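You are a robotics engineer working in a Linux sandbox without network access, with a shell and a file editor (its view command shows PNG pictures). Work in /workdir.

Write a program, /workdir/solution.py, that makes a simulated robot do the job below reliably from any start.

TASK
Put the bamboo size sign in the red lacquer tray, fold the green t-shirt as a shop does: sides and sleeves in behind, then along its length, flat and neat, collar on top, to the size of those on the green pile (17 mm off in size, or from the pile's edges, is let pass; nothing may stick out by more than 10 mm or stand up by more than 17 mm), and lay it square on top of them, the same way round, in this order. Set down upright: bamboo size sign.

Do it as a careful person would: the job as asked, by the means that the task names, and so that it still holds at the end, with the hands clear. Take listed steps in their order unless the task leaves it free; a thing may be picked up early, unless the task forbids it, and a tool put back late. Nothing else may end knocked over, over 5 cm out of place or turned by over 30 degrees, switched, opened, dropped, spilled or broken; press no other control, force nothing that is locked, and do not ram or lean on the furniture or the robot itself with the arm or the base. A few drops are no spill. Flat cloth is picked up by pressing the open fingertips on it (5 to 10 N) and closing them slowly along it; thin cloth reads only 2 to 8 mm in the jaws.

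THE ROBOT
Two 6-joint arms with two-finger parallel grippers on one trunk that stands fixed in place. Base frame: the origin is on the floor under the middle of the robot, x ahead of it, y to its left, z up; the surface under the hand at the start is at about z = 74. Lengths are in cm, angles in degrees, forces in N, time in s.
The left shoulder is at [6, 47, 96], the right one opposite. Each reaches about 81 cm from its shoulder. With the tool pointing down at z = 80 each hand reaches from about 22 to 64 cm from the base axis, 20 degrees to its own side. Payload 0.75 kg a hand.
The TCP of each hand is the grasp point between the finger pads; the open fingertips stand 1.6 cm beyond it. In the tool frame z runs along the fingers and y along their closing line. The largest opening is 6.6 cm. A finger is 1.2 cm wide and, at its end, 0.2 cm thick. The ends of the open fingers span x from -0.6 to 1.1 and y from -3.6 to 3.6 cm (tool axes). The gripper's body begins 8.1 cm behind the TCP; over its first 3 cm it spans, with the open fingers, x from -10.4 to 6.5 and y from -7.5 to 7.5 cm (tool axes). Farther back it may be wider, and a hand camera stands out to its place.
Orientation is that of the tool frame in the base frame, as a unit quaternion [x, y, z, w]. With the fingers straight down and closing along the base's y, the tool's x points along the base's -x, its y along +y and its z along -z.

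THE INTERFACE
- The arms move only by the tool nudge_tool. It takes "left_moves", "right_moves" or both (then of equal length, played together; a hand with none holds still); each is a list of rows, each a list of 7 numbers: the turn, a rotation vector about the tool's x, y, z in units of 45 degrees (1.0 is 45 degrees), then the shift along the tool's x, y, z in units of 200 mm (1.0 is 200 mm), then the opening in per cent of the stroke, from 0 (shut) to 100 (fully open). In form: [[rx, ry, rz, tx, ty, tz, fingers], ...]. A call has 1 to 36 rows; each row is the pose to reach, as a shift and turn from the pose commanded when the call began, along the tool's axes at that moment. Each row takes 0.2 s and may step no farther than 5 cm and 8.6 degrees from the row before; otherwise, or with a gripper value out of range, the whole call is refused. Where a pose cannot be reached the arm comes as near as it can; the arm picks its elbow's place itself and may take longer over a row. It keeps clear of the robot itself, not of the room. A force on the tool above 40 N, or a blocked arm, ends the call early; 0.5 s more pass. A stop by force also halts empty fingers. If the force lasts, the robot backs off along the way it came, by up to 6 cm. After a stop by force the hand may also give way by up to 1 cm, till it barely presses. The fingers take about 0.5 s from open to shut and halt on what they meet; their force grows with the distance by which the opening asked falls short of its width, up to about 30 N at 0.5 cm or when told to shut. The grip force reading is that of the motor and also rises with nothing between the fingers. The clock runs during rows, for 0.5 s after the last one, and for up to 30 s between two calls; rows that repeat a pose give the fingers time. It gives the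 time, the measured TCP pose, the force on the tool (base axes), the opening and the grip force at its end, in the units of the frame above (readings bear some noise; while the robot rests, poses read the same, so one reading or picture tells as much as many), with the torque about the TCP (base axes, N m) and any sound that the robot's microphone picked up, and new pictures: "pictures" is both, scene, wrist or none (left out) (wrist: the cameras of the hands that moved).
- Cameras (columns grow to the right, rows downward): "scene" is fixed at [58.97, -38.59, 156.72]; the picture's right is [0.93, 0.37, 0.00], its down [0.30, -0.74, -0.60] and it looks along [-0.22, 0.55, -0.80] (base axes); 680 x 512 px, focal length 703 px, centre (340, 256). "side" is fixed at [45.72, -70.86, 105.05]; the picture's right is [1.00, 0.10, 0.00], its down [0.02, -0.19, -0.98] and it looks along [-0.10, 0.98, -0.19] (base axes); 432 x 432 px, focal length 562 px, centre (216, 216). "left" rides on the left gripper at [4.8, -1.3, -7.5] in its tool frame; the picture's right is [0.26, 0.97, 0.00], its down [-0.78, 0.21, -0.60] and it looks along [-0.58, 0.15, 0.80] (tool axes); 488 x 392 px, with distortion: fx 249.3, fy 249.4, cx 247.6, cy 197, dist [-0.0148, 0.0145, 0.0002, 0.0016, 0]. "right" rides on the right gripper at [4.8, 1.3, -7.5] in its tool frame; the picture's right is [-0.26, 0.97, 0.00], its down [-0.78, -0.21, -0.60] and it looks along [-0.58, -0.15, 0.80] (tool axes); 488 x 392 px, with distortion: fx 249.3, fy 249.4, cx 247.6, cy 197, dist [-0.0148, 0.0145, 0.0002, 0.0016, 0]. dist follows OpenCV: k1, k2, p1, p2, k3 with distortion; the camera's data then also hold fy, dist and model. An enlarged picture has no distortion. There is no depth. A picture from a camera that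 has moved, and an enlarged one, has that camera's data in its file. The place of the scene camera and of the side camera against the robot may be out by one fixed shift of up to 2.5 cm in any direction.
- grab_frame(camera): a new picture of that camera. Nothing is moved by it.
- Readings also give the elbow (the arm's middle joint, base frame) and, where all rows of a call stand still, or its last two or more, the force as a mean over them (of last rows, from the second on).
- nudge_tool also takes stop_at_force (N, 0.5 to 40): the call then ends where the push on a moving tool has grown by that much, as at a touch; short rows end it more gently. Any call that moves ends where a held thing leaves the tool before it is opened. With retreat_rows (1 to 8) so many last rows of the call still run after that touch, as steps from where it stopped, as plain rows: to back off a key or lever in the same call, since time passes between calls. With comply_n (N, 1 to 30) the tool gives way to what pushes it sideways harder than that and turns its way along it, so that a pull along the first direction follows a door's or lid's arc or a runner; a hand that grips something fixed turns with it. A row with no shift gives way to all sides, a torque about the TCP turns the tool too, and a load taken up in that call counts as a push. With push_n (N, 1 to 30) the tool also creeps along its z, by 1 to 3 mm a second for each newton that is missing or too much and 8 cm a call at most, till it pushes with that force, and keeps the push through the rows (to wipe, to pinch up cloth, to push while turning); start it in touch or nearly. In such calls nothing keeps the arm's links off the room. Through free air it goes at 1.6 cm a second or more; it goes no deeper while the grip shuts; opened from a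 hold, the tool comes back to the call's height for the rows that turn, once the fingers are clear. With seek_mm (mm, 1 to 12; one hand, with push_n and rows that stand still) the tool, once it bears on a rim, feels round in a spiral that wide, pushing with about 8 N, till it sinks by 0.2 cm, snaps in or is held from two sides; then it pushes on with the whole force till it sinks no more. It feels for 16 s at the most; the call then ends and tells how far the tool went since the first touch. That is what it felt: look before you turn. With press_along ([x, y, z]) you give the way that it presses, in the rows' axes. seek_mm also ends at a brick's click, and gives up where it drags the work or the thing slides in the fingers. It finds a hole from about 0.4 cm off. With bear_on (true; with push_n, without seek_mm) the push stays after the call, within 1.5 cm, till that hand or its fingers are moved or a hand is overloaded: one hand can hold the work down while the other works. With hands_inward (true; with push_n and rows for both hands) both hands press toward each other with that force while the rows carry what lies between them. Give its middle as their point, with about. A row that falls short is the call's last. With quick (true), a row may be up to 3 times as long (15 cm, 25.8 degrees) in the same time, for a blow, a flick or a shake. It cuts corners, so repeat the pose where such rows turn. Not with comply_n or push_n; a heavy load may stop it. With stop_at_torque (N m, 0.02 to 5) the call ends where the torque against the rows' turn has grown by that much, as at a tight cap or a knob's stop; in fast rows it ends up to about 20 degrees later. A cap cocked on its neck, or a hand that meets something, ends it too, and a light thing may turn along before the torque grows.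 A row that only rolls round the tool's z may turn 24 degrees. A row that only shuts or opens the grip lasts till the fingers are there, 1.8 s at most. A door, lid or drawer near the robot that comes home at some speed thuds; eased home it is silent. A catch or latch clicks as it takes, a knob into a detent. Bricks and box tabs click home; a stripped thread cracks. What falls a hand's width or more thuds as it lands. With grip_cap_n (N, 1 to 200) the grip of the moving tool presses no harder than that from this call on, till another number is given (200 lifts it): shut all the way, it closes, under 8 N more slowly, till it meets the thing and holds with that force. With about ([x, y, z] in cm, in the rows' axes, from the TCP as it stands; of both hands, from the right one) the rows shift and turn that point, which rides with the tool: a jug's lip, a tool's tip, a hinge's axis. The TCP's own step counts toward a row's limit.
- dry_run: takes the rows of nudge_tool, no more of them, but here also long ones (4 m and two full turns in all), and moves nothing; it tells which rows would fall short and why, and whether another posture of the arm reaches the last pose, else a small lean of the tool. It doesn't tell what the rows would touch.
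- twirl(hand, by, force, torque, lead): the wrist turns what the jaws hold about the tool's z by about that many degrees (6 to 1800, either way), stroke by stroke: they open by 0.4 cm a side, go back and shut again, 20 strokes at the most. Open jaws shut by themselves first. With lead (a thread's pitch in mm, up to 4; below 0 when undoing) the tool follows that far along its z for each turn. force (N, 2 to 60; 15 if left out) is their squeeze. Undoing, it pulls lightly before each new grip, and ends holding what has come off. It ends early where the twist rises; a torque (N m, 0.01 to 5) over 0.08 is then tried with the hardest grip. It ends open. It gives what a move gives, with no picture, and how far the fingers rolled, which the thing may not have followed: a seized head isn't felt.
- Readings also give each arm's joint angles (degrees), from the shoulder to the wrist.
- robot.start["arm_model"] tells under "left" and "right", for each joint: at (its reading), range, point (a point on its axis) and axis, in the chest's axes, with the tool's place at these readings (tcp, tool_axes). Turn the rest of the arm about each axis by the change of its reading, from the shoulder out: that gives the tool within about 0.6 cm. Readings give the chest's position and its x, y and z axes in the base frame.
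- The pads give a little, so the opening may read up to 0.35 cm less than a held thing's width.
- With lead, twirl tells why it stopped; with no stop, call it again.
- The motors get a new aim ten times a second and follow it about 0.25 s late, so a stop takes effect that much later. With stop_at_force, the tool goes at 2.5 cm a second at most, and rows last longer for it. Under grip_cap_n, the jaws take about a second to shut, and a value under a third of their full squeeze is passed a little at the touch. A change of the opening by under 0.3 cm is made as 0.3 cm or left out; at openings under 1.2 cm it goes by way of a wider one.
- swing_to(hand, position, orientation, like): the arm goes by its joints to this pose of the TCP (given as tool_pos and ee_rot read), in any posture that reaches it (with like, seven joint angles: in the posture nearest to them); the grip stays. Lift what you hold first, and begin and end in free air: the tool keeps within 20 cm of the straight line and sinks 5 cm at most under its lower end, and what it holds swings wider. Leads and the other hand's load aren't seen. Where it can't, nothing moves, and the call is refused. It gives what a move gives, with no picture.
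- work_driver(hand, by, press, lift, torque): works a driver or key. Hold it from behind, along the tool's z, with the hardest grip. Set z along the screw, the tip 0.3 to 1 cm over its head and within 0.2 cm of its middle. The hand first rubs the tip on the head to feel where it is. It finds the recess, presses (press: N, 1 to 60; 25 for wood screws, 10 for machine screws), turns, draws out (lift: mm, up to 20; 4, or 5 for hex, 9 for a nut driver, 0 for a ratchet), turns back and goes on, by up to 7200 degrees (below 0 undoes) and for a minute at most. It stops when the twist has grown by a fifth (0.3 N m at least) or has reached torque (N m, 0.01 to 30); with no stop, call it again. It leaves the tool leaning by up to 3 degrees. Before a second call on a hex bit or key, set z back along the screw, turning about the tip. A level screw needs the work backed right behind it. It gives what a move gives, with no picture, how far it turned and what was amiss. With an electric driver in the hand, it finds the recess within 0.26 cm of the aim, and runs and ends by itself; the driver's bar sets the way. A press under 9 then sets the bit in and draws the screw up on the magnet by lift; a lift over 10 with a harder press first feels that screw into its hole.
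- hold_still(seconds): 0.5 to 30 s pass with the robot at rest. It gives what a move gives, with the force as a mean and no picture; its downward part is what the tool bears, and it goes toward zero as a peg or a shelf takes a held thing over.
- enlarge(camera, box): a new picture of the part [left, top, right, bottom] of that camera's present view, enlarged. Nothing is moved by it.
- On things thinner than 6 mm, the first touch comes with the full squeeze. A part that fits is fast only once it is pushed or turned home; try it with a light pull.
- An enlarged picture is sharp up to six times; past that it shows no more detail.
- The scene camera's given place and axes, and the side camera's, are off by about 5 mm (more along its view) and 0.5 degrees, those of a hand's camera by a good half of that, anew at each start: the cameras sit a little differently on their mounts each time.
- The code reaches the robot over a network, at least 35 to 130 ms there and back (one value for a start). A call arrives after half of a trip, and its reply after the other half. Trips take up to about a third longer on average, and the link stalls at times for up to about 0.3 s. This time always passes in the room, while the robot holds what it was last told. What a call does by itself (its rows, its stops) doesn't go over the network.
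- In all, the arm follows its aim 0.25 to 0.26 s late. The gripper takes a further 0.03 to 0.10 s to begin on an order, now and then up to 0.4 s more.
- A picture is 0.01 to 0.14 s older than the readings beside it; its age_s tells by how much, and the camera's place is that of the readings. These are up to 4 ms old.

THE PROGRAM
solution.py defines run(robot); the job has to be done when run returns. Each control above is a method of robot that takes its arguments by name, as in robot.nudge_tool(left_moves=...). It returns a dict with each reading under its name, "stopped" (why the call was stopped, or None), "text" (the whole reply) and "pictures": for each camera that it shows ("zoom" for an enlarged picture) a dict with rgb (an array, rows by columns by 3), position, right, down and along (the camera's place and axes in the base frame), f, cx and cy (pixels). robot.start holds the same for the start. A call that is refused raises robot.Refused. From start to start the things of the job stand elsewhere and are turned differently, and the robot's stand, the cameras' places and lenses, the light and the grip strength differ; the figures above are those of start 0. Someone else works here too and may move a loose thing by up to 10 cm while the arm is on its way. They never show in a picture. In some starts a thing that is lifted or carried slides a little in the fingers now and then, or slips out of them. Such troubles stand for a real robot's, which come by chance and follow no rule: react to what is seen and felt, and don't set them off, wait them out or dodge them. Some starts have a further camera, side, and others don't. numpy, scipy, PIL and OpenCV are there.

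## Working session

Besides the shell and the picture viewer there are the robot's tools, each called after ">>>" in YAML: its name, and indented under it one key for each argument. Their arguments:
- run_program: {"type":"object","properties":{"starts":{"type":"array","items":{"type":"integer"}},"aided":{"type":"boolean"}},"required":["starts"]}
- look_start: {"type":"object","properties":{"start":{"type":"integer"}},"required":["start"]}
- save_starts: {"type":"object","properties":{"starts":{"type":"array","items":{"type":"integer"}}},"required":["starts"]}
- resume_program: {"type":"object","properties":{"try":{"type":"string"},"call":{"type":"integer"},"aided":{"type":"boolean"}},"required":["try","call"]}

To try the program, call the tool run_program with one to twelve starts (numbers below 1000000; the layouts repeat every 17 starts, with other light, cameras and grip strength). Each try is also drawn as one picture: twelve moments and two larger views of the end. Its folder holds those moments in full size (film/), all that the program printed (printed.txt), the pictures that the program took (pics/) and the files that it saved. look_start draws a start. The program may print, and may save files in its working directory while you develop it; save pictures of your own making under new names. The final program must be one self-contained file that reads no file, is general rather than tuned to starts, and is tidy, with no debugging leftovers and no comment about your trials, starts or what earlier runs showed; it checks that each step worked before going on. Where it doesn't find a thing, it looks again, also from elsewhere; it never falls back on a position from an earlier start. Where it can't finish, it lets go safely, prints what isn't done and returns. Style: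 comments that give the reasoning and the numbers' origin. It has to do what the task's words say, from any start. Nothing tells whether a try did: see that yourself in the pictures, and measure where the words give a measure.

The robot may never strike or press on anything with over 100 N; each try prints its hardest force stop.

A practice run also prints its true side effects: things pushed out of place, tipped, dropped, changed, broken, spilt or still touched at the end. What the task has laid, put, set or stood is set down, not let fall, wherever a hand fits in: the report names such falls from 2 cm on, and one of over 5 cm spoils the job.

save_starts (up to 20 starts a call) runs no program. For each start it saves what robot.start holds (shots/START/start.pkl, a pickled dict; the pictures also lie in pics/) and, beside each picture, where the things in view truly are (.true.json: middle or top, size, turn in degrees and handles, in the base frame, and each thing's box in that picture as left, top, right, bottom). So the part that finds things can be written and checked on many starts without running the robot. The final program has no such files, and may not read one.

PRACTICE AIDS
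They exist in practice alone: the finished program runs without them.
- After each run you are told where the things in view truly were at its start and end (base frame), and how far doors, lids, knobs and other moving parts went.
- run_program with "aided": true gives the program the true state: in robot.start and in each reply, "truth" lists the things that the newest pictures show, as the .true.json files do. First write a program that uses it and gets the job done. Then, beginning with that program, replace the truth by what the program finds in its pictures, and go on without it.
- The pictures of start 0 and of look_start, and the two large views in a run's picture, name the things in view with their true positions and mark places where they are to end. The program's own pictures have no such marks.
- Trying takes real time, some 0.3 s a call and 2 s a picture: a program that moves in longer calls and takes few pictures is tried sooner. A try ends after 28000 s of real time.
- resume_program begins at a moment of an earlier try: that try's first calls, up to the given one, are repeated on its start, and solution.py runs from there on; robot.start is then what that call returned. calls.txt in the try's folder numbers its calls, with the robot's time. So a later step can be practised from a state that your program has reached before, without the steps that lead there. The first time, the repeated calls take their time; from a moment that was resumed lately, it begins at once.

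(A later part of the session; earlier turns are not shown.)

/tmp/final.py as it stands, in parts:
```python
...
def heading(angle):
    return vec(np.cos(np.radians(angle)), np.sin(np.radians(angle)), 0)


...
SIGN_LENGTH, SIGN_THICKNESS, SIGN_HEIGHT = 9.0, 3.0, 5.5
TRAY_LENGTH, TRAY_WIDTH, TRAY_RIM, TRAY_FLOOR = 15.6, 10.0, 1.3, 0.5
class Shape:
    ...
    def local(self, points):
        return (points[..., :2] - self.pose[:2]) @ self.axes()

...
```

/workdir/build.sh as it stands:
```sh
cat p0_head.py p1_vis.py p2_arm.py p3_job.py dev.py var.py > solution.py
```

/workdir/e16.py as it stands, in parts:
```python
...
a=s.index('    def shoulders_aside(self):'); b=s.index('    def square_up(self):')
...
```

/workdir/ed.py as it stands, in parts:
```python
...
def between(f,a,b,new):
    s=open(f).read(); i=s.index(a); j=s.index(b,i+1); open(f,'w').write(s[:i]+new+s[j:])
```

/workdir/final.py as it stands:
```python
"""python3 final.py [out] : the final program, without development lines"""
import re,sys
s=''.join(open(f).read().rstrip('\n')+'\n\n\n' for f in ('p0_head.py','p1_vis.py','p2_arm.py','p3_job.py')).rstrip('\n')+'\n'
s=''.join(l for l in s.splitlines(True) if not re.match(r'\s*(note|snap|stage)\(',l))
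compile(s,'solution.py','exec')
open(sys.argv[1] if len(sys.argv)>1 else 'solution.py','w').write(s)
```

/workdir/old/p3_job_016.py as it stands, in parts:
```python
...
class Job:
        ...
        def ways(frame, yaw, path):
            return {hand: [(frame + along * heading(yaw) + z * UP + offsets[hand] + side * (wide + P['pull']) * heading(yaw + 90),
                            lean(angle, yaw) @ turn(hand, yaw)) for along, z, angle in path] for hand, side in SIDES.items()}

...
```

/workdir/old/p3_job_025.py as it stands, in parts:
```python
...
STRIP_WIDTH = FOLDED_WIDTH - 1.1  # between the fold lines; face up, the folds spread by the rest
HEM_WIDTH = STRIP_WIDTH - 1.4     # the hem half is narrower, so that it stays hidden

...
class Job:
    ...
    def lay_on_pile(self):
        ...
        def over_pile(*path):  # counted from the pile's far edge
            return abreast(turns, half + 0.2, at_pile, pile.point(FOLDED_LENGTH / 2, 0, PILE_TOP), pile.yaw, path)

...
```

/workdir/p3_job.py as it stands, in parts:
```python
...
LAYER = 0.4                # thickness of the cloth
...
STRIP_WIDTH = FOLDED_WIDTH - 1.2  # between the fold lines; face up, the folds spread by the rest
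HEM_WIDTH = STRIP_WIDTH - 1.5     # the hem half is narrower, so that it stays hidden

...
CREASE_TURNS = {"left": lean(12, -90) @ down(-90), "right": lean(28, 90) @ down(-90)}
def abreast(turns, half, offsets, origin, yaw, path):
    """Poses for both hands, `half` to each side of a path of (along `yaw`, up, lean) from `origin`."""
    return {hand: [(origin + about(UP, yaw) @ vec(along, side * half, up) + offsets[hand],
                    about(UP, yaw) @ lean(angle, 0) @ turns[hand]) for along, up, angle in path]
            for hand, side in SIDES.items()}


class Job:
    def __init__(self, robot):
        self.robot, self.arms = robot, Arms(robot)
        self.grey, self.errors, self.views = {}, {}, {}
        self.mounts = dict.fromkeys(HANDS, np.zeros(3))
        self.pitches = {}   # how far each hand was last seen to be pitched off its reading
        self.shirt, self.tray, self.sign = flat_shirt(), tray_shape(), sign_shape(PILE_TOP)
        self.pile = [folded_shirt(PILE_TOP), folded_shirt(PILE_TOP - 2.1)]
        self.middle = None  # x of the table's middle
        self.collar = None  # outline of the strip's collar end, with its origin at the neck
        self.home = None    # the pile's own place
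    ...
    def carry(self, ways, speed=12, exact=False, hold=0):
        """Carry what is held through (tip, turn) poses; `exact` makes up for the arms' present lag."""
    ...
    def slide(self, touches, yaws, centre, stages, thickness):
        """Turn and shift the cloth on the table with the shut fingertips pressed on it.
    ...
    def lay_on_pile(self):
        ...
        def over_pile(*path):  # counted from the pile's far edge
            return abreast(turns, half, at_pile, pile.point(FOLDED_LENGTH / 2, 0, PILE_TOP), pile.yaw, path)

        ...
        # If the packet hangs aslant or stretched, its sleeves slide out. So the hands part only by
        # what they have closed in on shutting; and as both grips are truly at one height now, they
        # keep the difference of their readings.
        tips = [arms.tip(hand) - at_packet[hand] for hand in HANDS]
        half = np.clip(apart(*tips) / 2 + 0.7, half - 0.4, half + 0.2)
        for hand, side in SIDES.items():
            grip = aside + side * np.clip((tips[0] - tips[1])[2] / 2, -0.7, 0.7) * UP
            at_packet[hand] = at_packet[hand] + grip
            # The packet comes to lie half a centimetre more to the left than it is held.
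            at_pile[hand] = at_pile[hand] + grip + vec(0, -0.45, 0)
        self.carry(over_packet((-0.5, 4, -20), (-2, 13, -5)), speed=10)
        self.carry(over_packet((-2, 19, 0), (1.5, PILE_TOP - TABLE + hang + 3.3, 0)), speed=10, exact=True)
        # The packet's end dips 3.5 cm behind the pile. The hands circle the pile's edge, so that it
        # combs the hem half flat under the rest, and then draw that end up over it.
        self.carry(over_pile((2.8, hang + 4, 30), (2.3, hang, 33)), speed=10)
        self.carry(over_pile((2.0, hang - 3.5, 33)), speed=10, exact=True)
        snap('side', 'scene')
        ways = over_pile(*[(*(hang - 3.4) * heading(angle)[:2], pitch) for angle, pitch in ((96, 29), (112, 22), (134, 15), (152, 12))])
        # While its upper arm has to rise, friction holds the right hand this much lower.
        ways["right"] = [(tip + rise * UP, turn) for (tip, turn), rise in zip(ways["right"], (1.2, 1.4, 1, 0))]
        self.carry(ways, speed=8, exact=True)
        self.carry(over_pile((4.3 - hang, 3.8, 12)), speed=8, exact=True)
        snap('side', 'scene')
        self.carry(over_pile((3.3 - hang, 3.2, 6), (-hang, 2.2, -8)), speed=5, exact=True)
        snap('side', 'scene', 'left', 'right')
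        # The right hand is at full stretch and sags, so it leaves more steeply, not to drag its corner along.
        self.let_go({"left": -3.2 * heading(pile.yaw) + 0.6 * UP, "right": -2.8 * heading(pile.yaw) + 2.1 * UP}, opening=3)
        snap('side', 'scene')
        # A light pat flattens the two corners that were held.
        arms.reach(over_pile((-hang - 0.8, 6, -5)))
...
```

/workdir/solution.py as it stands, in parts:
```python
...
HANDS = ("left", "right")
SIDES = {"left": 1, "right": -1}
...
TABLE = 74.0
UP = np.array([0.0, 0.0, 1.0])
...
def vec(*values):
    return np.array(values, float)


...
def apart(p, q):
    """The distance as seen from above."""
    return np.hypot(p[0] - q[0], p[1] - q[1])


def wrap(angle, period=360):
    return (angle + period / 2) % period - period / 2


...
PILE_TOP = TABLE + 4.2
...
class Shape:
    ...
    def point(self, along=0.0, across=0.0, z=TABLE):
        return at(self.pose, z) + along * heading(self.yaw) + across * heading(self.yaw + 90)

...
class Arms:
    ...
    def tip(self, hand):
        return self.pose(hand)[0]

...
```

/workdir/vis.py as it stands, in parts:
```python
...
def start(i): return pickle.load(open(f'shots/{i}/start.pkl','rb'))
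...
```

```bash
cd /workdir && J=lay_on_pilel python3 mock.py q 3 | awk 'NR>44 && NR<100' | cut -c1-110; echo; J=lay_on_piler python3 mock.py q 3 | awk 'NR>44 && NR<85 && NR%2' | cut -c1-110
```

```text
[-45.  41.  56. -12.  69.  45.] [41.5  5.9 87. ] [-0.07 -0.21 -0.97]
[-45.  43.  56. -11.  70.  44.] [41.5  5.9 88.5] [-0.05 -0.21 -0.98]
[-45.  44.  56. -10.  71.  43.] [41.5  5.9 90. ] [-0.03 -0.21 -0.98]
[-46.  45.  55.  -9.  72.  42.] [41.4  5.9 91.5] [-0.01 -0.21 -0.98]
[-46.  47.  54.  -8.  73.  42.] [41.4  5.9 93. ] [ 0.01 -0.21 -0.98]
[-45.  46.  49.  -8.  77.  42.] [42.3  5.9 94.8] [ 0.01 -0.21 -0.98]
[-45.  44.  44.  -8.  82.  42.] [43.2  6.  96.6] [ 0.01 -0.21 -0.98]
[-44.  42.  37.  -8.  87.  42.] [44.   6.  98.4] [ 0.01 -0.21 -0.98]
[-43.  39.  28.  -8.  92.  42.] [ 44.9   6.1 100.2] [ 0.01 -0.21 -0.98]
[-42.  45.  38.  -7.  86.  44.] [ 45.1   8.  100.2] [ 0.06 -0.21 -0.98]
[-41.  50.  47.  -5.  81.  46.] [ 45.4   9.9 100.3] [ 0.1  -0.21 -0.97]
[-40.  54.  53.  -4.  77.  48.] [ 45.6  11.7 100.3] [ 0.14 -0.2  -0.97]
[-39.  58.  60.  -3.  73.  50.] [ 45.8  13.6 100.4] [ 0.18 -0.2  -0.96]
[-38.  62.  65.  -2.  69.  52.] [ 46.   15.5 100.5] [ 0.22 -0.2  -0.95]
[-36.  65.  70.  -1.  65.  54.] [ 46.2  17.4 100.5] [ 0.26 -0.2  -0.94]
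[-34.  68.  75.   0.  62.  56.] [ 46.5  19.2 100.6] [ 0.3  -0.2  -0.93]
[-33.  71.  79.   1.  58.  58.] [ 46.7  21.1 100.6] [ 0.34 -0.2  -0.92]
[-31.  74.  84.   1.  55.  60.] [ 46.9  23.  100.7] [ 0.38 -0.2  -0.9 ]
[-29.  76.  87.   1.  51.  63.] [ 47.1  24.9 100.7] [ 0.42 -0.21 -0.89]
[-27.  79.  91.   1.  48.  65.] [ 47.4  26.7 100.8] [ 0.45 -0.21 -0.87]
[-24.  81.  95.   1.  44.  69.] [ 47.6  28.6 100.9] [ 0.49 -0.21 -0.85]
[-24.  81.  98.   2.  40.  68.] [47.4 28.6 99.5] [ 0.5  -0.21 -0.84]
[-25.  81. 101.   3.  36.  67.] [47.2 28.6 98.2] [ 0.52 -0.21 -0.83]
[-25.  81. 103.   4.  32.  66.] [47.1 28.6 96.9] [ 0.53 -0.21 -0.82]
[-25.  79. 106.   5.  29.  65.] [46.9 28.6 95.1] [ 0.53 -0.21 -0.82]
[-25.  78. 108.   5.  26.  64.] [46.7 28.6 93.4] [ 0.53 -0.21 -0.82]
[-26.  80. 109.   5.  27.  64.] [45.5 28.6 93.4] [ 0.51 -0.21 -0.83]
[-27.  81. 110.   4.  29.  64.] [44.3 28.6 93.4] [ 0.49 -0.21 -0.84]
[-27.  82. 111.   4.  30.  63.] [43.1 28.6 93.4] [ 0.47 -0.21 -0.86]
[-28.  84. 112.   2.  32.  63.] [41.7 28.6 93. ] [ 0.44 -0.21 -0.87]
[-28.  84. 113.   1.  34.  64.] [40.4 28.6 92.7] [ 0.4  -0.21 -0.89]
[-29.  85. 114.  -0.  36.  64.] [39.  28.6 92.4] [ 0.37 -0.21 -0.91]
[-30.  86. 116.  -1.  36.  64.] [37.8 28.6 91.6] [ 0.34 -0.21 -0.92]
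[-30.  86. 118.  -2.  36.  63.] [36.5 28.6 90.8] [ 0.31 -0.21 -0.93]
[-31.  86. 119.  -3.  37.  63.] [35.3 28.6 90. ] [ 0.28 -0.21 -0.94]
[-32.  87. 121.  -4.  37.  63.] [34.1 28.6 89.2] [ 0.25 -0.21 -0.94]
[-32.  86. 123.  -5.  35.  63.] [33.4 28.6 88.2] [ 0.24 -0.21 -0.95]
[-33.  86. 124.  -5.  34.  63.] [32.7 28.6 87.3] [ 0.23 -0.21 -0.95]
[-33.  85. 126.  -6.  32.  63.] [31.9 28.6 86.3] [ 0.22 -0.21 -0.95]
[-34.  84. 127.  -7.  31.  63.] [31.2 28.6 85.4] [ 0.2  -0.21 -0.96]
[-34.  83. 128.  -7.  28.  63.] [30.9 28.6 84.2] [ 0.2  -0.21 -0.96]
[-34.  81. 130.  -8.  25.  63.] [30.6 28.6 83.1] [ 0.2  -0.21 -0.96]
[-35.  79. 131.  -8.  22.  64.] [30.3 28.6 82. ] [ 0.2  -0.21 -0.96]
[-34.  79. 130. -12.  25.  67.] [29.8 28.6 81.7] [ 0.15 -0.21 -0.97]
[-33.  77. 129. -15.  28.  70.] [29.3 28.6 81.4] [ 0.1  -0.21 -0.97]
[-33.  77. 128. -17.  31.  72.] [28.5 28.6 81.2] [ 0.04 -0.21 -0.98]
[-32.  76. 128. -19.  34.  74.] [27.7 28.6 80.9] [-0.02 -0.21 -0.98]
[-32.  74. 127. -21.  37.  75.] [26.9 28.6 80.7] [-0.08 -0.21 -0.98]
[-31.  73. 126. -23.  40.  76.] [26.  28.6 80.4] [-0.14 -0.21 -0.97]
[-31.  73. 126. -23.  40.  76.] [26.  28.6 80.4] [-0.14 -0.21 -0.97]
[-33.  76. 129. -23.  39.  75.] [24.4 28.6 80.7] [-0.14 -0.21 -0.97]
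[-35.  78. 132. -23.  39.  73.] [22.8 28.6 81. ] [-0.14 -0.21 -0.97]
[-35.  82. 130. -21.  44.  70.] [23.1 28.6 83.3] [-0.14 -0.21 -0.97]
[-34.  86. 128. -19.  50.  67.] [23.3 28.6 85.7] [-0.14 -0.21 -0.97]
[-34.  89. 125. -18.  55.  65.] [23.5 28.6 88. ] [-0.14 -0.21 -0.97]

[ 36.  47.  72.  31.  58. 109.] [42.3 -8.5 87. ] [-0.11  0.46 -0.88]
[ 37.  51.  72.  29.  58. 111.] [42.3 -8.5 90. ] [-0.07  0.47 -0.88]
[ 38.  54.  71.  27.  60. 113.] [42.3 -8.5 93. ] [-0.03  0.47 -0.88]
[ 36.  53.  62.  25.  67. 115.] [44.1 -8.3 96.6] [-0.03  0.47 -0.88]
[ 35.  50.  51.  24.  75. 118.] [ 45.8  -8.2 100.2] [-0.03  0.47 -0.88]
[ 39.  50.  51.  22.  67. 120.] [ 46.1  -4.5 100.3] [ 0.08  0.5  -0.86]
[ 44.  48.  50.  18.  59. 124.] [ 46.4  -0.8 100.4] [ 0.18  0.54 -0.82]
[ 48.  46.  47.  13.  51. 128.] [ 46.7   3.  100.5] [ 0.28  0.57 -0.78]
[ 51.  42.  44.   6.  45. 133.] [ 47.    6.7 100.6] [ 0.38  0.59 -0.71]
[ 55.  38.  38.  -3.  40. 140.] [ 47.3  10.5 100.7] [ 0.47  0.61 -0.64]
[ 58.  31.  28. -13.  38. 147.] [ 47.6  14.2 100.9] [ 0.55  0.62 -0.56]
[ 59.  29.  28. -15.  39. 149.] [47.3 14.2 98.2] [ 0.55  0.59 -0.6 ]
[ 59.  27.  30. -17.  39. 150.] [47.  14.2 95.1] [ 0.54  0.56 -0.63]
[ 60.  27.  31. -16.  39. 150.] [45.6 14.2 93.8] [ 0.51  0.54 -0.66]
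[ 61.  30.  32. -13.  43. 150.] [43.2 14.2 94.6] [ 0.47  0.54 -0.7 ]
[ 63.  30.  30.  -8.  50. 150.] [40.5 14.2 94. ] [ 0.39  0.51 -0.77]
[ 64.  30.  31.  -5.  53. 150.] [37.9 14.2 92.9] [ 0.32  0.49 -0.81]
[ 65.  31.  35.  -2.  53. 152.] [35.4 14.2 91.1] [ 0.26  0.48 -0.84]
[ 66.  31.  39.  -1.  51. 153.] [33.5 14.2 89. ] [ 0.22  0.47 -0.86]
[ 67.  31.  43.   0.  47. 154.] [32.  14.2 86.6] [ 0.2   0.47 -0.86]
```

```bash
cd /workdir && cp old/p3_job_025.py p3_job.py && cat > e18.py <<'E'
s=open('p3_job.py').read()
def rep(a,b):
    global s
    assert s.count(a)==1,(a,s.count(a)); s=s.replace(a,b)
rep("STRIP_WIDTH - 1.4     #","STRIP_WIDTH - 1.5     #")
rep("return abreast(turns, half + 0.2, at_pile,","return abreast(turns, half, at_pile,")
rep("""

class Job:""","""

def raised(ways, hand, rises):
    \"\"\"The ways with one hand aiming higher: while an upper arm has to rise, friction holds it back.\"\"\"
    return {**ways, hand: [(tip + rise * UP, turn) for (tip, turn), rise in zip(ways[hand], rises)]}


class Job:""")
rep("""        # The packet comes to lie half a centimetre more to the left than it is held.
        at_pile = {hand: at_pile[hand] + aside + vec(0, -0.45, 0) for hand in HANDS}
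        lift = ((-0.5, 4, -20), (-2, 13, -5), (-2, 20, 0), (2, PILE_TOP - TABLE + hang + 4, 0))
        self.carry(abreast(CREASE_TURNS, half + 0.2, at_packet, packet.point(depth) + aside, wrap(packet.yaw - 180), lift), speed=10)
""","""        # If the packet hangs aslant or stretched, its sleeves slide out. So the hands part only as
        # far as they have closed in on shutting, and they keep their difference in height as read:
        # both grips are truly level now.
        left, right = (arms.tip(hand) - at_packet[hand] for hand in HANDS)
        half = np.clip(apart(left, right) / 2 + 0.7, half - 0.3, half + 0.2)
        for hand, side in SIDES.items():
            held = aside + side * np.clip((left[2] - right[2]) / 2, -0.6, 0.6) * UP
            at_packet[hand] += held
            at_pile[hand] += held + (0, -0.45, 0)  # it comes to lie this much left of where it is held
        lift = abreast(CREASE_TURNS, half, at_packet, packet.point(depth), wrap(packet.yaw - 180),
                       ((-0.5, 4, -20), (-2, 13, -5), (-2, 20, 0), (-2, PILE_TOP - TABLE + hang + 4, 0)))
        across = over_pile((2.8, hang + 4, 30), (2.3, hang, 33))
        self.carry(raised({hand: lift[hand] + across[hand] for hand in HANDS}, "left", (0, 0, 0, 1.2, 1.4, 0)), speed=10)
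""")
rep("""        self.carry(over_pile((2.8, hang + 4, 30), (2.3, hang, 33)), speed=10)
""","")
rep("""        # While its upper arm has to rise, friction holds the right hand this much lower.
        ways["right"] = [(tip + rise * UP, turn) for (tip, turn), rise in zip(ways["right"], (1.2, 1.4, 1, 0))]
        self.carry(ways, speed=8, exact=True)
""","""        self.carry(raised(ways, "right", (1.2, 1.4, 1, 0)), speed=8, exact=True)
""")
open('p3_job.py','w').write(s)
E
python3 e18.py && sh build.sh && python3 mock.py q 0 8 10 16; sed -i 's|apart(left, right) / 2 + 0.7|apart(left, right) / 2 - 0.7|' solution.py; python3 mock.py q 0 3 8 10 12 16; J=lay_on_pilel python3 mock.py q 10 | awk 'NR>35 && NR<70' | cut -c1-110; sh build.sh; grep -n "hands'" mock.py
```

```text
0 sim time 185 {'move_sign l wall': 1.3, 'turn_strip l platform': 1.7, 'fold_in_half l table': 0.9, 'fold_in_half r table': 1.5, 'lay_on_pile hands': 1.7, 'lay_on_pile l pile': 1.0}
8 sim time 186 {'turn_shirt l platform': 1.1, 'turn_shirt r platform': 1.3, 'turn_strip l platform': 1.7, 'fold_in_half l table': 0.9, 'fold_in_half r table': 1.5, 'fetch_pile l platform': 1.7, 'lay_on_pile hands': 1.7, 'lay_on_pile l jump': 1.4, 'lay_on_pile l pile': 1.6}
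10 sim time 185 {'fold_in_half l table': 0.9, 'fold_in_half l pile': 0.5, 'fold_in_half r table': 1.5, 'lay_on_pile hands': 1.7, 'lay_on_pile l pile': 0.6}
16 sim time 185 {'fold_in_half l table': 0.9, 'fold_in_half l pile': -0.2, 'fold_in_half r table': 1.5, 'lay_on_pile hands': 1.8, 'lay_on_pile l pile': 0.6}
0 sim time 185 {'move_sign l wall': 1.3, 'turn_strip l platform': 1.7, 'fold_in_half l table': 0.9, 'fold_in_half r table': 1.5, 'lay_on_pile hands': 1.7, 'lay_on_pile l pile': 1.0}
3 sim time 185 {'turn_strip l platform': 1.8, 'fold_in_half l table': 0.9, 'fold_in_half r table': 1.5, 'lay_on_pile hands': 1.7, 'lay_on_pile l jump': 1.5, 'lay_on_pile l pile': 1.4}
8 sim time 186 {'turn_shirt l platform': 1.1, 'turn_shirt r platform': 1.3, 'turn_strip l platform': 1.7, 'fold_in_half l table': 0.9, 'fold_in_half r table': 1.5, 'fetch_pile l platform': 1.7, 'lay_on_pile hands': 1.7, 'lay_on_pile l jump': 1.4, 'lay_on_pile l pile': 1.6}
10 sim time 185 {'fold_in_half l table': 0.9, 'fold_in_half l pile': 0.5, 'fold_in_half r table': 1.5, 'lay_on_pile hands': 1.7, 'lay_on_pile l pile': 0.6}
12 sim time 185 {'fold_in_half l table': 0.9, 'fold_in_half l pile': -0.2, 'fold_in_half r table': 1.5, 'lay_on_pile hands': 1.7, 'lay_on_pile l pile': 0.6}
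16 sim time 185 {'fold_in_half l table': 0.9, 'fold_in_half l pile': -0.2, 'fold_in_half r table': 1.5, 'lay_on_pile hands': 1.8, 'lay_on_pile l pile': 0.6}
[-38.  14.  37. -29.  78.  55.] [42.4  5.7 72.9] [-0.4  -0.28 -0.87]
[-38.  14.  37. -29.  79.  55.] [42.7  5.9 73.6] [-0.4  -0.28 -0.87]
[-38.  17.  39. -27.  79.  54.] [42.8  6.  75. ] [-0.38 -0.26 -0.89]
[-39.  20.  40. -25.  78.  53.] [42.9  6.2 76.5] [-0.35 -0.25 -0.9 ]
[-39.  22.  41. -23.  79.  51.] [43.   6.3 78. ] [-0.32 -0.23 -0.92]
[-40.  27.  46. -21.  76.  51.] [42.7  6.3 79.8] [-0.27 -0.22 -0.94]
[-41.  31.  49. -19.  74.  50.] [42.4  6.3 81.6] [-0.22 -0.22 -0.95]
[-42.  35.  52. -17.  72.  49.] [42.1  6.3 83.4] [-0.17 -0.22 -0.96]
[-43.  38.  55. -15.  70.  47.] [41.8  6.2 85.2] [-0.12 -0.22 -0.97]
[-44.  41.  57. -13.  69.  46.] [41.5  6.2 87. ] [-0.07 -0.21 -0.97]
[-45.  43.  57. -11.  70.  45.] [41.5  6.2 88.7] [-0.05 -0.21 -0.98]
[-45.  45.  56. -10.  72.  44.] [41.5  6.2 90.5] [-0.03 -0.21 -0.98]
[-45.  46.  55.  -9.  73.  43.] [41.5  6.2 92.2] [-0.01 -0.21 -0.98]
[-46.  47.  54.  -8.  75.  42.] [41.5  6.2 94. ] [ 0.01 -0.21 -0.98]
[-46.  47.  51.  -8.  77.  42.] [41.5  6.2 95.6] [ 0.01 -0.21 -0.98]
[-46.  48.  48.  -8.  80.  41.] [41.5  6.2 97.2] [ 0.01 -0.21 -0.98]
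[-46.  48.  45.  -8.  83.  41.] [41.5  6.2 98.8] [ 0.01 -0.21 -0.98]
[-46.  47.  41.  -8.  87.  40.] [ 41.5   6.2 100.4] [ 0.01 -0.21 -0.98]
[-46.  47.  37.  -8.  90.  40.] [ 41.5   6.2 102. ] [ 0.01 -0.21 -0.98]
[-45.  51.  44.  -6.  86.  42.] [ 42.1   8.  102.1] [ 0.05 -0.21 -0.98]
[-43.  54.  50.  -5.  83.  44.] [ 42.7   9.7 102.1] [ 0.09 -0.21 -0.97]
[-42.  57.  55.  -4.  79.  46.] [ 43.3  11.5 102.1] [ 0.13 -0.21 -0.97]
[-41.  60.  60.  -3.  76.  48.] [ 43.9  13.2 102.1] [ 0.17 -0.2  -0.96]
[-39.  63.  64.  -2.  72.  50.] [ 44.5  15.  102.1] [ 0.2  -0.2  -0.96]
[-37.  65.  68.  -1.  69.  52.] [ 45.1  16.7 102.1] [ 0.24 -0.2  -0.95]
[-36.  68.  72.  -0.  66.  55.] [ 45.7  18.5 102.1] [ 0.28 -0.2  -0.94]
[-34.  70.  75.   0.  63.  57.] [ 46.3  20.2 102.2] [ 0.31 -0.2  -0.93]
[-32.  72.  78.   1.  60.  59.] [ 46.9  22.  102.2] [ 0.35 -0.21 -0.91]
[-30.  74.  81.   1.  57.  62.] [ 47.5  23.7 102.2] [ 0.39 -0.21 -0.9 ]
[-27.  76.  84.   1.  54.  65.] [ 48.1  25.5 102.2] [ 0.42 -0.21 -0.88]
[-25.  77.  87.   0.  50.  68.] [ 48.7  27.2 102.2] [ 0.46 -0.21 -0.87]
[-22.  79.  89.  -1.  47.  71.] [ 49.3  29.  102.2] [ 0.49 -0.21 -0.85]
[-23.  79.  93.   0.  43.  71.] [ 49.1  29.  100.4] [ 0.5  -0.21 -0.84]
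[-23.  79.  97.   1.  38.  70.] [49.  29.  98.6] [ 0.52 -0.21 -0.83]
25:        s.low('hands',cKDTree(B['left']).query(B['right'])[0].min()-1)
```

```bash
cd /workdir && python3 final.py && wc solution.py && (python3 -m pyflakes solution.py 2>&1 | head); grep -n -E "note|snap|stage\(|truth|pickle|open\(" solution.py; awk 'length>130' solution.py | wc -l; python3 - <<'E'
import ast,re
src=open('solution.py').read(); t=ast.parse(src)
# unused locals / globals / attributes
for f in ast.walk(t):
    if isinstance(f,ast.FunctionDef):
        st={n.id for n in ast.walk(f) if isinstance(n,ast.Name) and isinstance(n.ctx,ast.Store)}|{a.arg for a in f.args.args}
        ld={n.id for n in ast.walk(f) if isinstance(n,ast.Name) and isinstance(n.ctx,ast.Load)}
        u=st-ld-{'_','self'}
        if u: print(f.name,u)
        if len(re.findall(r'\b'+f.name+r'\b',src))<2: print('unused def',f.name)
for n in t.body:
    if isinstance(n,ast.Assign):
        for x in ast.walk(n.targets[0]):
            if isinstance(x,ast.Name) and len(re.findall(r'\b'+x.id+r'\b',src))<2: print('unused',x.id)
E
sed -n '/def lay_on_pile/,/def shoulders_aside/p' solution.py; grep -n "#" solution.py | grep -i -E "run|trial|start|earlier|showed|batch"
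```

```text
 1286  9063 71249 solution.py
python3.13: No module named pyflakes
3
unused def run
    def lay_on_pile(self):
        """Lift the packet by both ends of its crease, and draw it onto the pile over the far edge."""
        arms, pile, packet, half, depth = self.arms, self.pile[0], self.shirt, 7.2, 4.2
        outline = self.find_packet()
        hang, at_pile = self.packet_length() - depth, dict.fromkeys(HANDS, 0)
        # Over the pile, the right wrist is near the end of its roll and can't follow a turn to the right.
        turns = {**CREASE_TURNS, "right": about(UP, max(-pile.yaw - 1, 0)) @ CREASE_TURNS["right"]}

        def over_pile(*path):  # counted from the pile's far edge
            return abreast(turns, half, at_pile, pile.point(FOLDED_LENGTH / 2, 0, PILE_TOP), pile.yaw, path)

        # The packet will hide the pile, so the empty hands first see how they stand to it.
        at_pile = self.hover({hand: way[0] for hand, way in over_pile((-hang, 2, 0)).items()}, STROKE, outline)
        # Turned like this, the fingers of both hands end 0.7 cm to the left of their TCP.
        at_packet, aside = self.clamp_far_end(outline, CREASE_TURNS, half, depth, to_right=0.7,
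                                              step=1.3, most=28, thickness=12 * LAYER, force=5)
        # Both halves together read 0.7 to 1 cm; the upper one alone would let the packet fall open.
        self.check_grip(HANDS, 0.55 if self.tries < 2 else 0.15, 2.5)
        # If the packet hangs aslant or stretched, its sleeves slide out. So the hands part only as
        # far as they have closed in on shutting, and they keep their difference in height as read:
        # both grips are truly level now.
        left, right = (arms.tip(hand) - at_packet[hand] for hand in HANDS)
        half = np.clip(apart(left, right) / 2 + 0.7, half - 0.3, half + 0.2)
        for hand, side in SIDES.items():
            held = aside + side * np.clip((left[2] - right[2]) / 2, -0.6, 0.6) * UP
            at_packet[hand] += held
            at_pile[hand] += held + (0, -0.45, 0)  # it comes to lie this much left of where it is held
        lift = abreast(CREASE_TURNS, half, at_packet, packet.point(depth), wrap(packet.yaw - 180),
                       ((-0.5, 4, -20), (-2, 13, -5), (-2, 20, 0), (-2, PILE_TOP - TABLE + hang + 4, 0)))
        across = over_pile((2.8, hang + 4, 30), (2.3, hang, 33))
        self.carry(raised({hand: lift[hand] + across[hand] for hand in HANDS}, "left", (0, 0, 0, 1.2, 1.4, 0)), speed=10)
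        # The packet's end dips 3.5 cm behind the pile. The hands circle the pile's edge, so that it
        # combs the hem half flat under the rest, and then draw that end up over it.
        self.carry(over_pile((2.0, hang - 3.5, 33)), speed=10, exact=True)
        ways = over_pile(*[(*(hang - 3.4) * heading(angle)[:2], pitch) for angle, pitch in ((96, 29), (112, 22), (134, 15), (152, 12))])
        self.carry(raised(ways, "right", (1.2, 1.4, 1, 0)), speed=8, exact=True)
        self.carry(over_pile((4.3 - hang, 3.8, 12)), speed=8, exact=True)
        self.carry(over_pile((3.3 - hang, 3.2, 6), (-hang, 2.2, -8)), speed=5, exact=True)
        # The right hand is at full stretch and sags, so it leaves more steeply, not to drag its corner along.
        self.let_go({"left": -3.2 * heading(pile.yaw) + 0.6 * UP, "right": -2.8 * heading(pile.yaw) + 2.1 * UP}, opening=3)
        # A light pat flattens the two corners that were held.
        arms.reach(over_pile((-hang - 0.8, 6, -5)))
        arms.shift(dict.fromkeys(HANDS, -3 * UP), 2, rows=3, hold=5, push_n=4)
        arms.shift(dict.fromkeys(HANDS, vec(0.7, 0, 7)), speed=8)
        self.look()

    def shoulders_aside(self):
596:# Two hands side by side on an edge that runs across. They lean, to keep their bodies apart.
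```

```bash
cd /workdir && awk 'length>124 {print FILENAME": "length": "$0}' p0_head.py p1_vis.py p2_arm.py p3_job.py
```

```text
p2_arm.py: 133:             return (start[0] + end[0]) / 2, Rotation.from_matrix([turned @ start[1], turned.T @ end[1]]).mean().as_matrix(), *end[2:]
p3_job.py: 127:         return all(abs(self.tray.local(self.sign.pose)) < ((TRAY_LENGTH - SIGN_LENGTH) / 2, (TRAY_WIDTH - SIGN_THICKNESS) / 2))
p3_job.py: 125:         steps = {hand: at(tip - arms.tip(hand) + 1.2 * fingers[hand] / fingers[hand][2], -1.8) for hand, tip in tips.items()}
p3_job.py: 130:         stages = [((180 - strip.yaw) * s, vec(np.interp(s, (0, 0.25, 0.5, 0.8, 1), np.minimum(centre[0], (99, 46.8, 44, 43, 31))),
p3_job.py: 131:         self.slide({"left": strip.point(27, 2), "right": strip.point(3, -3)}, {"left": 0, "right": 108}, centre, stages, 3 * LAYER)
p3_job.py: 128:         offsets, aside = self.clamp_far_end(self.find_strip(), HEM_TURNS, half, depth=3, step=0.4, most=15, thickness=2 * LAYER)
p3_job.py: 132:         note('collar', 0, collar.pose, bearing(collar.point() - pulled_to) % 360, views[0].error, views[1].error, *offsets.values())
p3_job.py: 136:         ways = over_pile(*[(*(hang - 3.4) * heading(angle)[:2], pitch) for angle, pitch in ((96, 29), (112, 22), (134, 15), (152, 12))])
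p3_job.py: 127:              "fold the t-shirt": (job.turn_shirt, job.fold_first_side, job.fold_second_side, job.turn_strip, job.fold_in_half),
```

```bash
cd /workdir && cat > e19.py <<'E'
def edit(f,*pairs):
    s=open(f).read()
    for a,b in pairs:
        assert s.count(a)==1,(a,s.count(a)); s=s.replace(a,b)
    open(f,'w').write(s)
edit('p2_arm.py',("""            return (start[0] + end[0]) / 2, Rotation.from_matrix([turned @ start[1], turned.T @ end[1]]).mean().as_matrix(), *end[2:]
""","""            between = Rotation.from_matrix([turned @ start[1], turned.T @ end[1]]).mean()
            return (start[0] + end[0]) / 2, between.as_matrix(), *end[2:]
"""))
edit('p3_job.py',
("""        return all(abs(self.tray.local(self.sign.pose)) < ((TRAY_LENGTH - SIGN_LENGTH) / 2, (TRAY_WIDTH - SIGN_THICKNESS) / 2))
""","""        room = vec(TRAY_LENGTH - SIGN_LENGTH, TRAY_WIDTH - SIGN_THICKNESS) / 2
        return all(abs(self.tray.local(self.sign.pose)) < room)
"""),
("""fingers[hand][2], -1.8) for hand, tip in tips.items()}""","""fingers[hand][2], -1.8)
                 for hand, tip in tips.items()}"""),
("""        stages = [((180 - strip.yaw) * s, vec(np.interp(s, (0, 0.25, 0.5, 0.8, 1), np.minimum(centre[0], (99, 46.8, 44, 43, 31))),
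""","""        xs = np.minimum(centre[0], (np.inf, 46.8, 44, 43, 31))  # nearer by degrees, to stay within reach
        stages = [((180 - strip.yaw) * s, vec(np.interp(s, (0, 0.25, 0.5, 0.8, 1), xs),
"""),
("""        self.slide({"left": strip.point(27, 2), "right": strip.point(3, -3)}, {"left": 0, "right": 108}, centre, stages, 3 * LAYER)
""","""        touches = {"left": strip.point(27, 2), "right": strip.point(3, -3)}
        self.slide(touches, {"left": 0, "right": 108}, centre, stages, 3 * LAYER)
"""),
("""HEM_TURNS, half, depth=3, step=0.4, most=15, thickness=2 * LAYER)""","""HEM_TURNS, half, depth=3,
                                            step=0.4, most=15, thickness=2 * LAYER)"""),
("""        ways = over_pile(*[(*(hang - 3.4) * heading(angle)[:2], pitch) for angle, pitch in ((96, 29), (112, 22), (134, 15), (152, 12))])
        self.carry(raised(ways,""","""        circle = over_pile(*[(*(hang - 3.4) * heading(angle)[:2], pitch)
                             for angle, pitch in ((96, 29), (112, 22), (134, 15), (152, 12))])
        self.carry(raised(circle,"""),
("""job.fold_second_side, job.turn_strip, job.fold_in_half),""","""job.fold_second_side,
                                  job.turn_strip, job.fold_in_half),"""))
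E
python3 e19.py && sh build.sh && python3 mock.py q 0 8 10 && python3 final.py && cp solution.py old/final_026.py && md5sum solution.py && tail -30 solution.py
```

```text
0 sim time 185 {'move_sign l wall': 1.3, 'turn_strip l platform': 1.7, 'fold_in_half l table': 0.9, 'fold_in_half r table': 1.5, 'lay_on_pile hands': 1.7, 'lay_on_pile l pile': 1.0}
8 sim time 186 {'turn_shirt l platform': 1.1, 'turn_shirt r platform': 1.3, 'turn_strip l platform': 1.7, 'fold_in_half l table': 0.9, 'fold_in_half r table': 1.5, 'fetch_pile l platform': 1.7, 'lay_on_pile hands': 1.7, 'lay_on_pile l jump': 1.4, 'lay_on_pile l pile': 1.6}
10 sim time 185 {'fold_in_half l table': 0.9, 'fold_in_half l pile': 0.5, 'fold_in_half r table': 1.5, 'lay_on_pile hands': 1.7, 'lay_on_pile l pile': 0.6}
43fa1ae7e715a60d6b2ef05285f58995  solution.py
    def check_pile(self):
        """The shirt has to show the outline of a folded one, square on the pile."""
        pile, laid = self.pile[0], folded_shirt(PILE_TOP + 2.6)
        laid.pose = pile.pose.copy()
        seen = adjust(self.seen_by(CAMERAS), [laid], self.pile, (1.5, 0.8, 0.4, 0.3), drift=(2, 2, 6))[0]
        self.pile.append(laid)
        expect(seen > 0.3 and all(abs(pile.local(laid.pose)) < 1.7), "the t-shirt doesn't lie square on the pile")


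def run(robot):
    job = Job(robot)
    parts = {"put the sign in the tray": (job.survey, job.move_sign),
             "fold the t-shirt": (job.turn_shirt, job.fold_first_side, job.fold_second_side,
                                  job.turn_strip, job.fold_in_half),
             "lay the t-shirt square on the pile": (job.fetch_pile, job.lay_on_pile, job.square_up, job.check_pile)}
    undone = list(parts)
    try:
        for part, steps in parts.items():
            for step in steps:
                job.attempt(step)
            undone.remove(part)
    except (Failed, robot.Refused) as reason:
        print(f"Not done: {', '.join(undone)}; {reason}.")
        with contextlib.suppress(Failed, robot.Refused):
            job.put_back()
            job.look()
    try:
        job.attempt(job.return_pile)
    except (Failed, robot.Refused) as reason:
        print(f"Not done: slide the pile back to its place; {reason}.")
```

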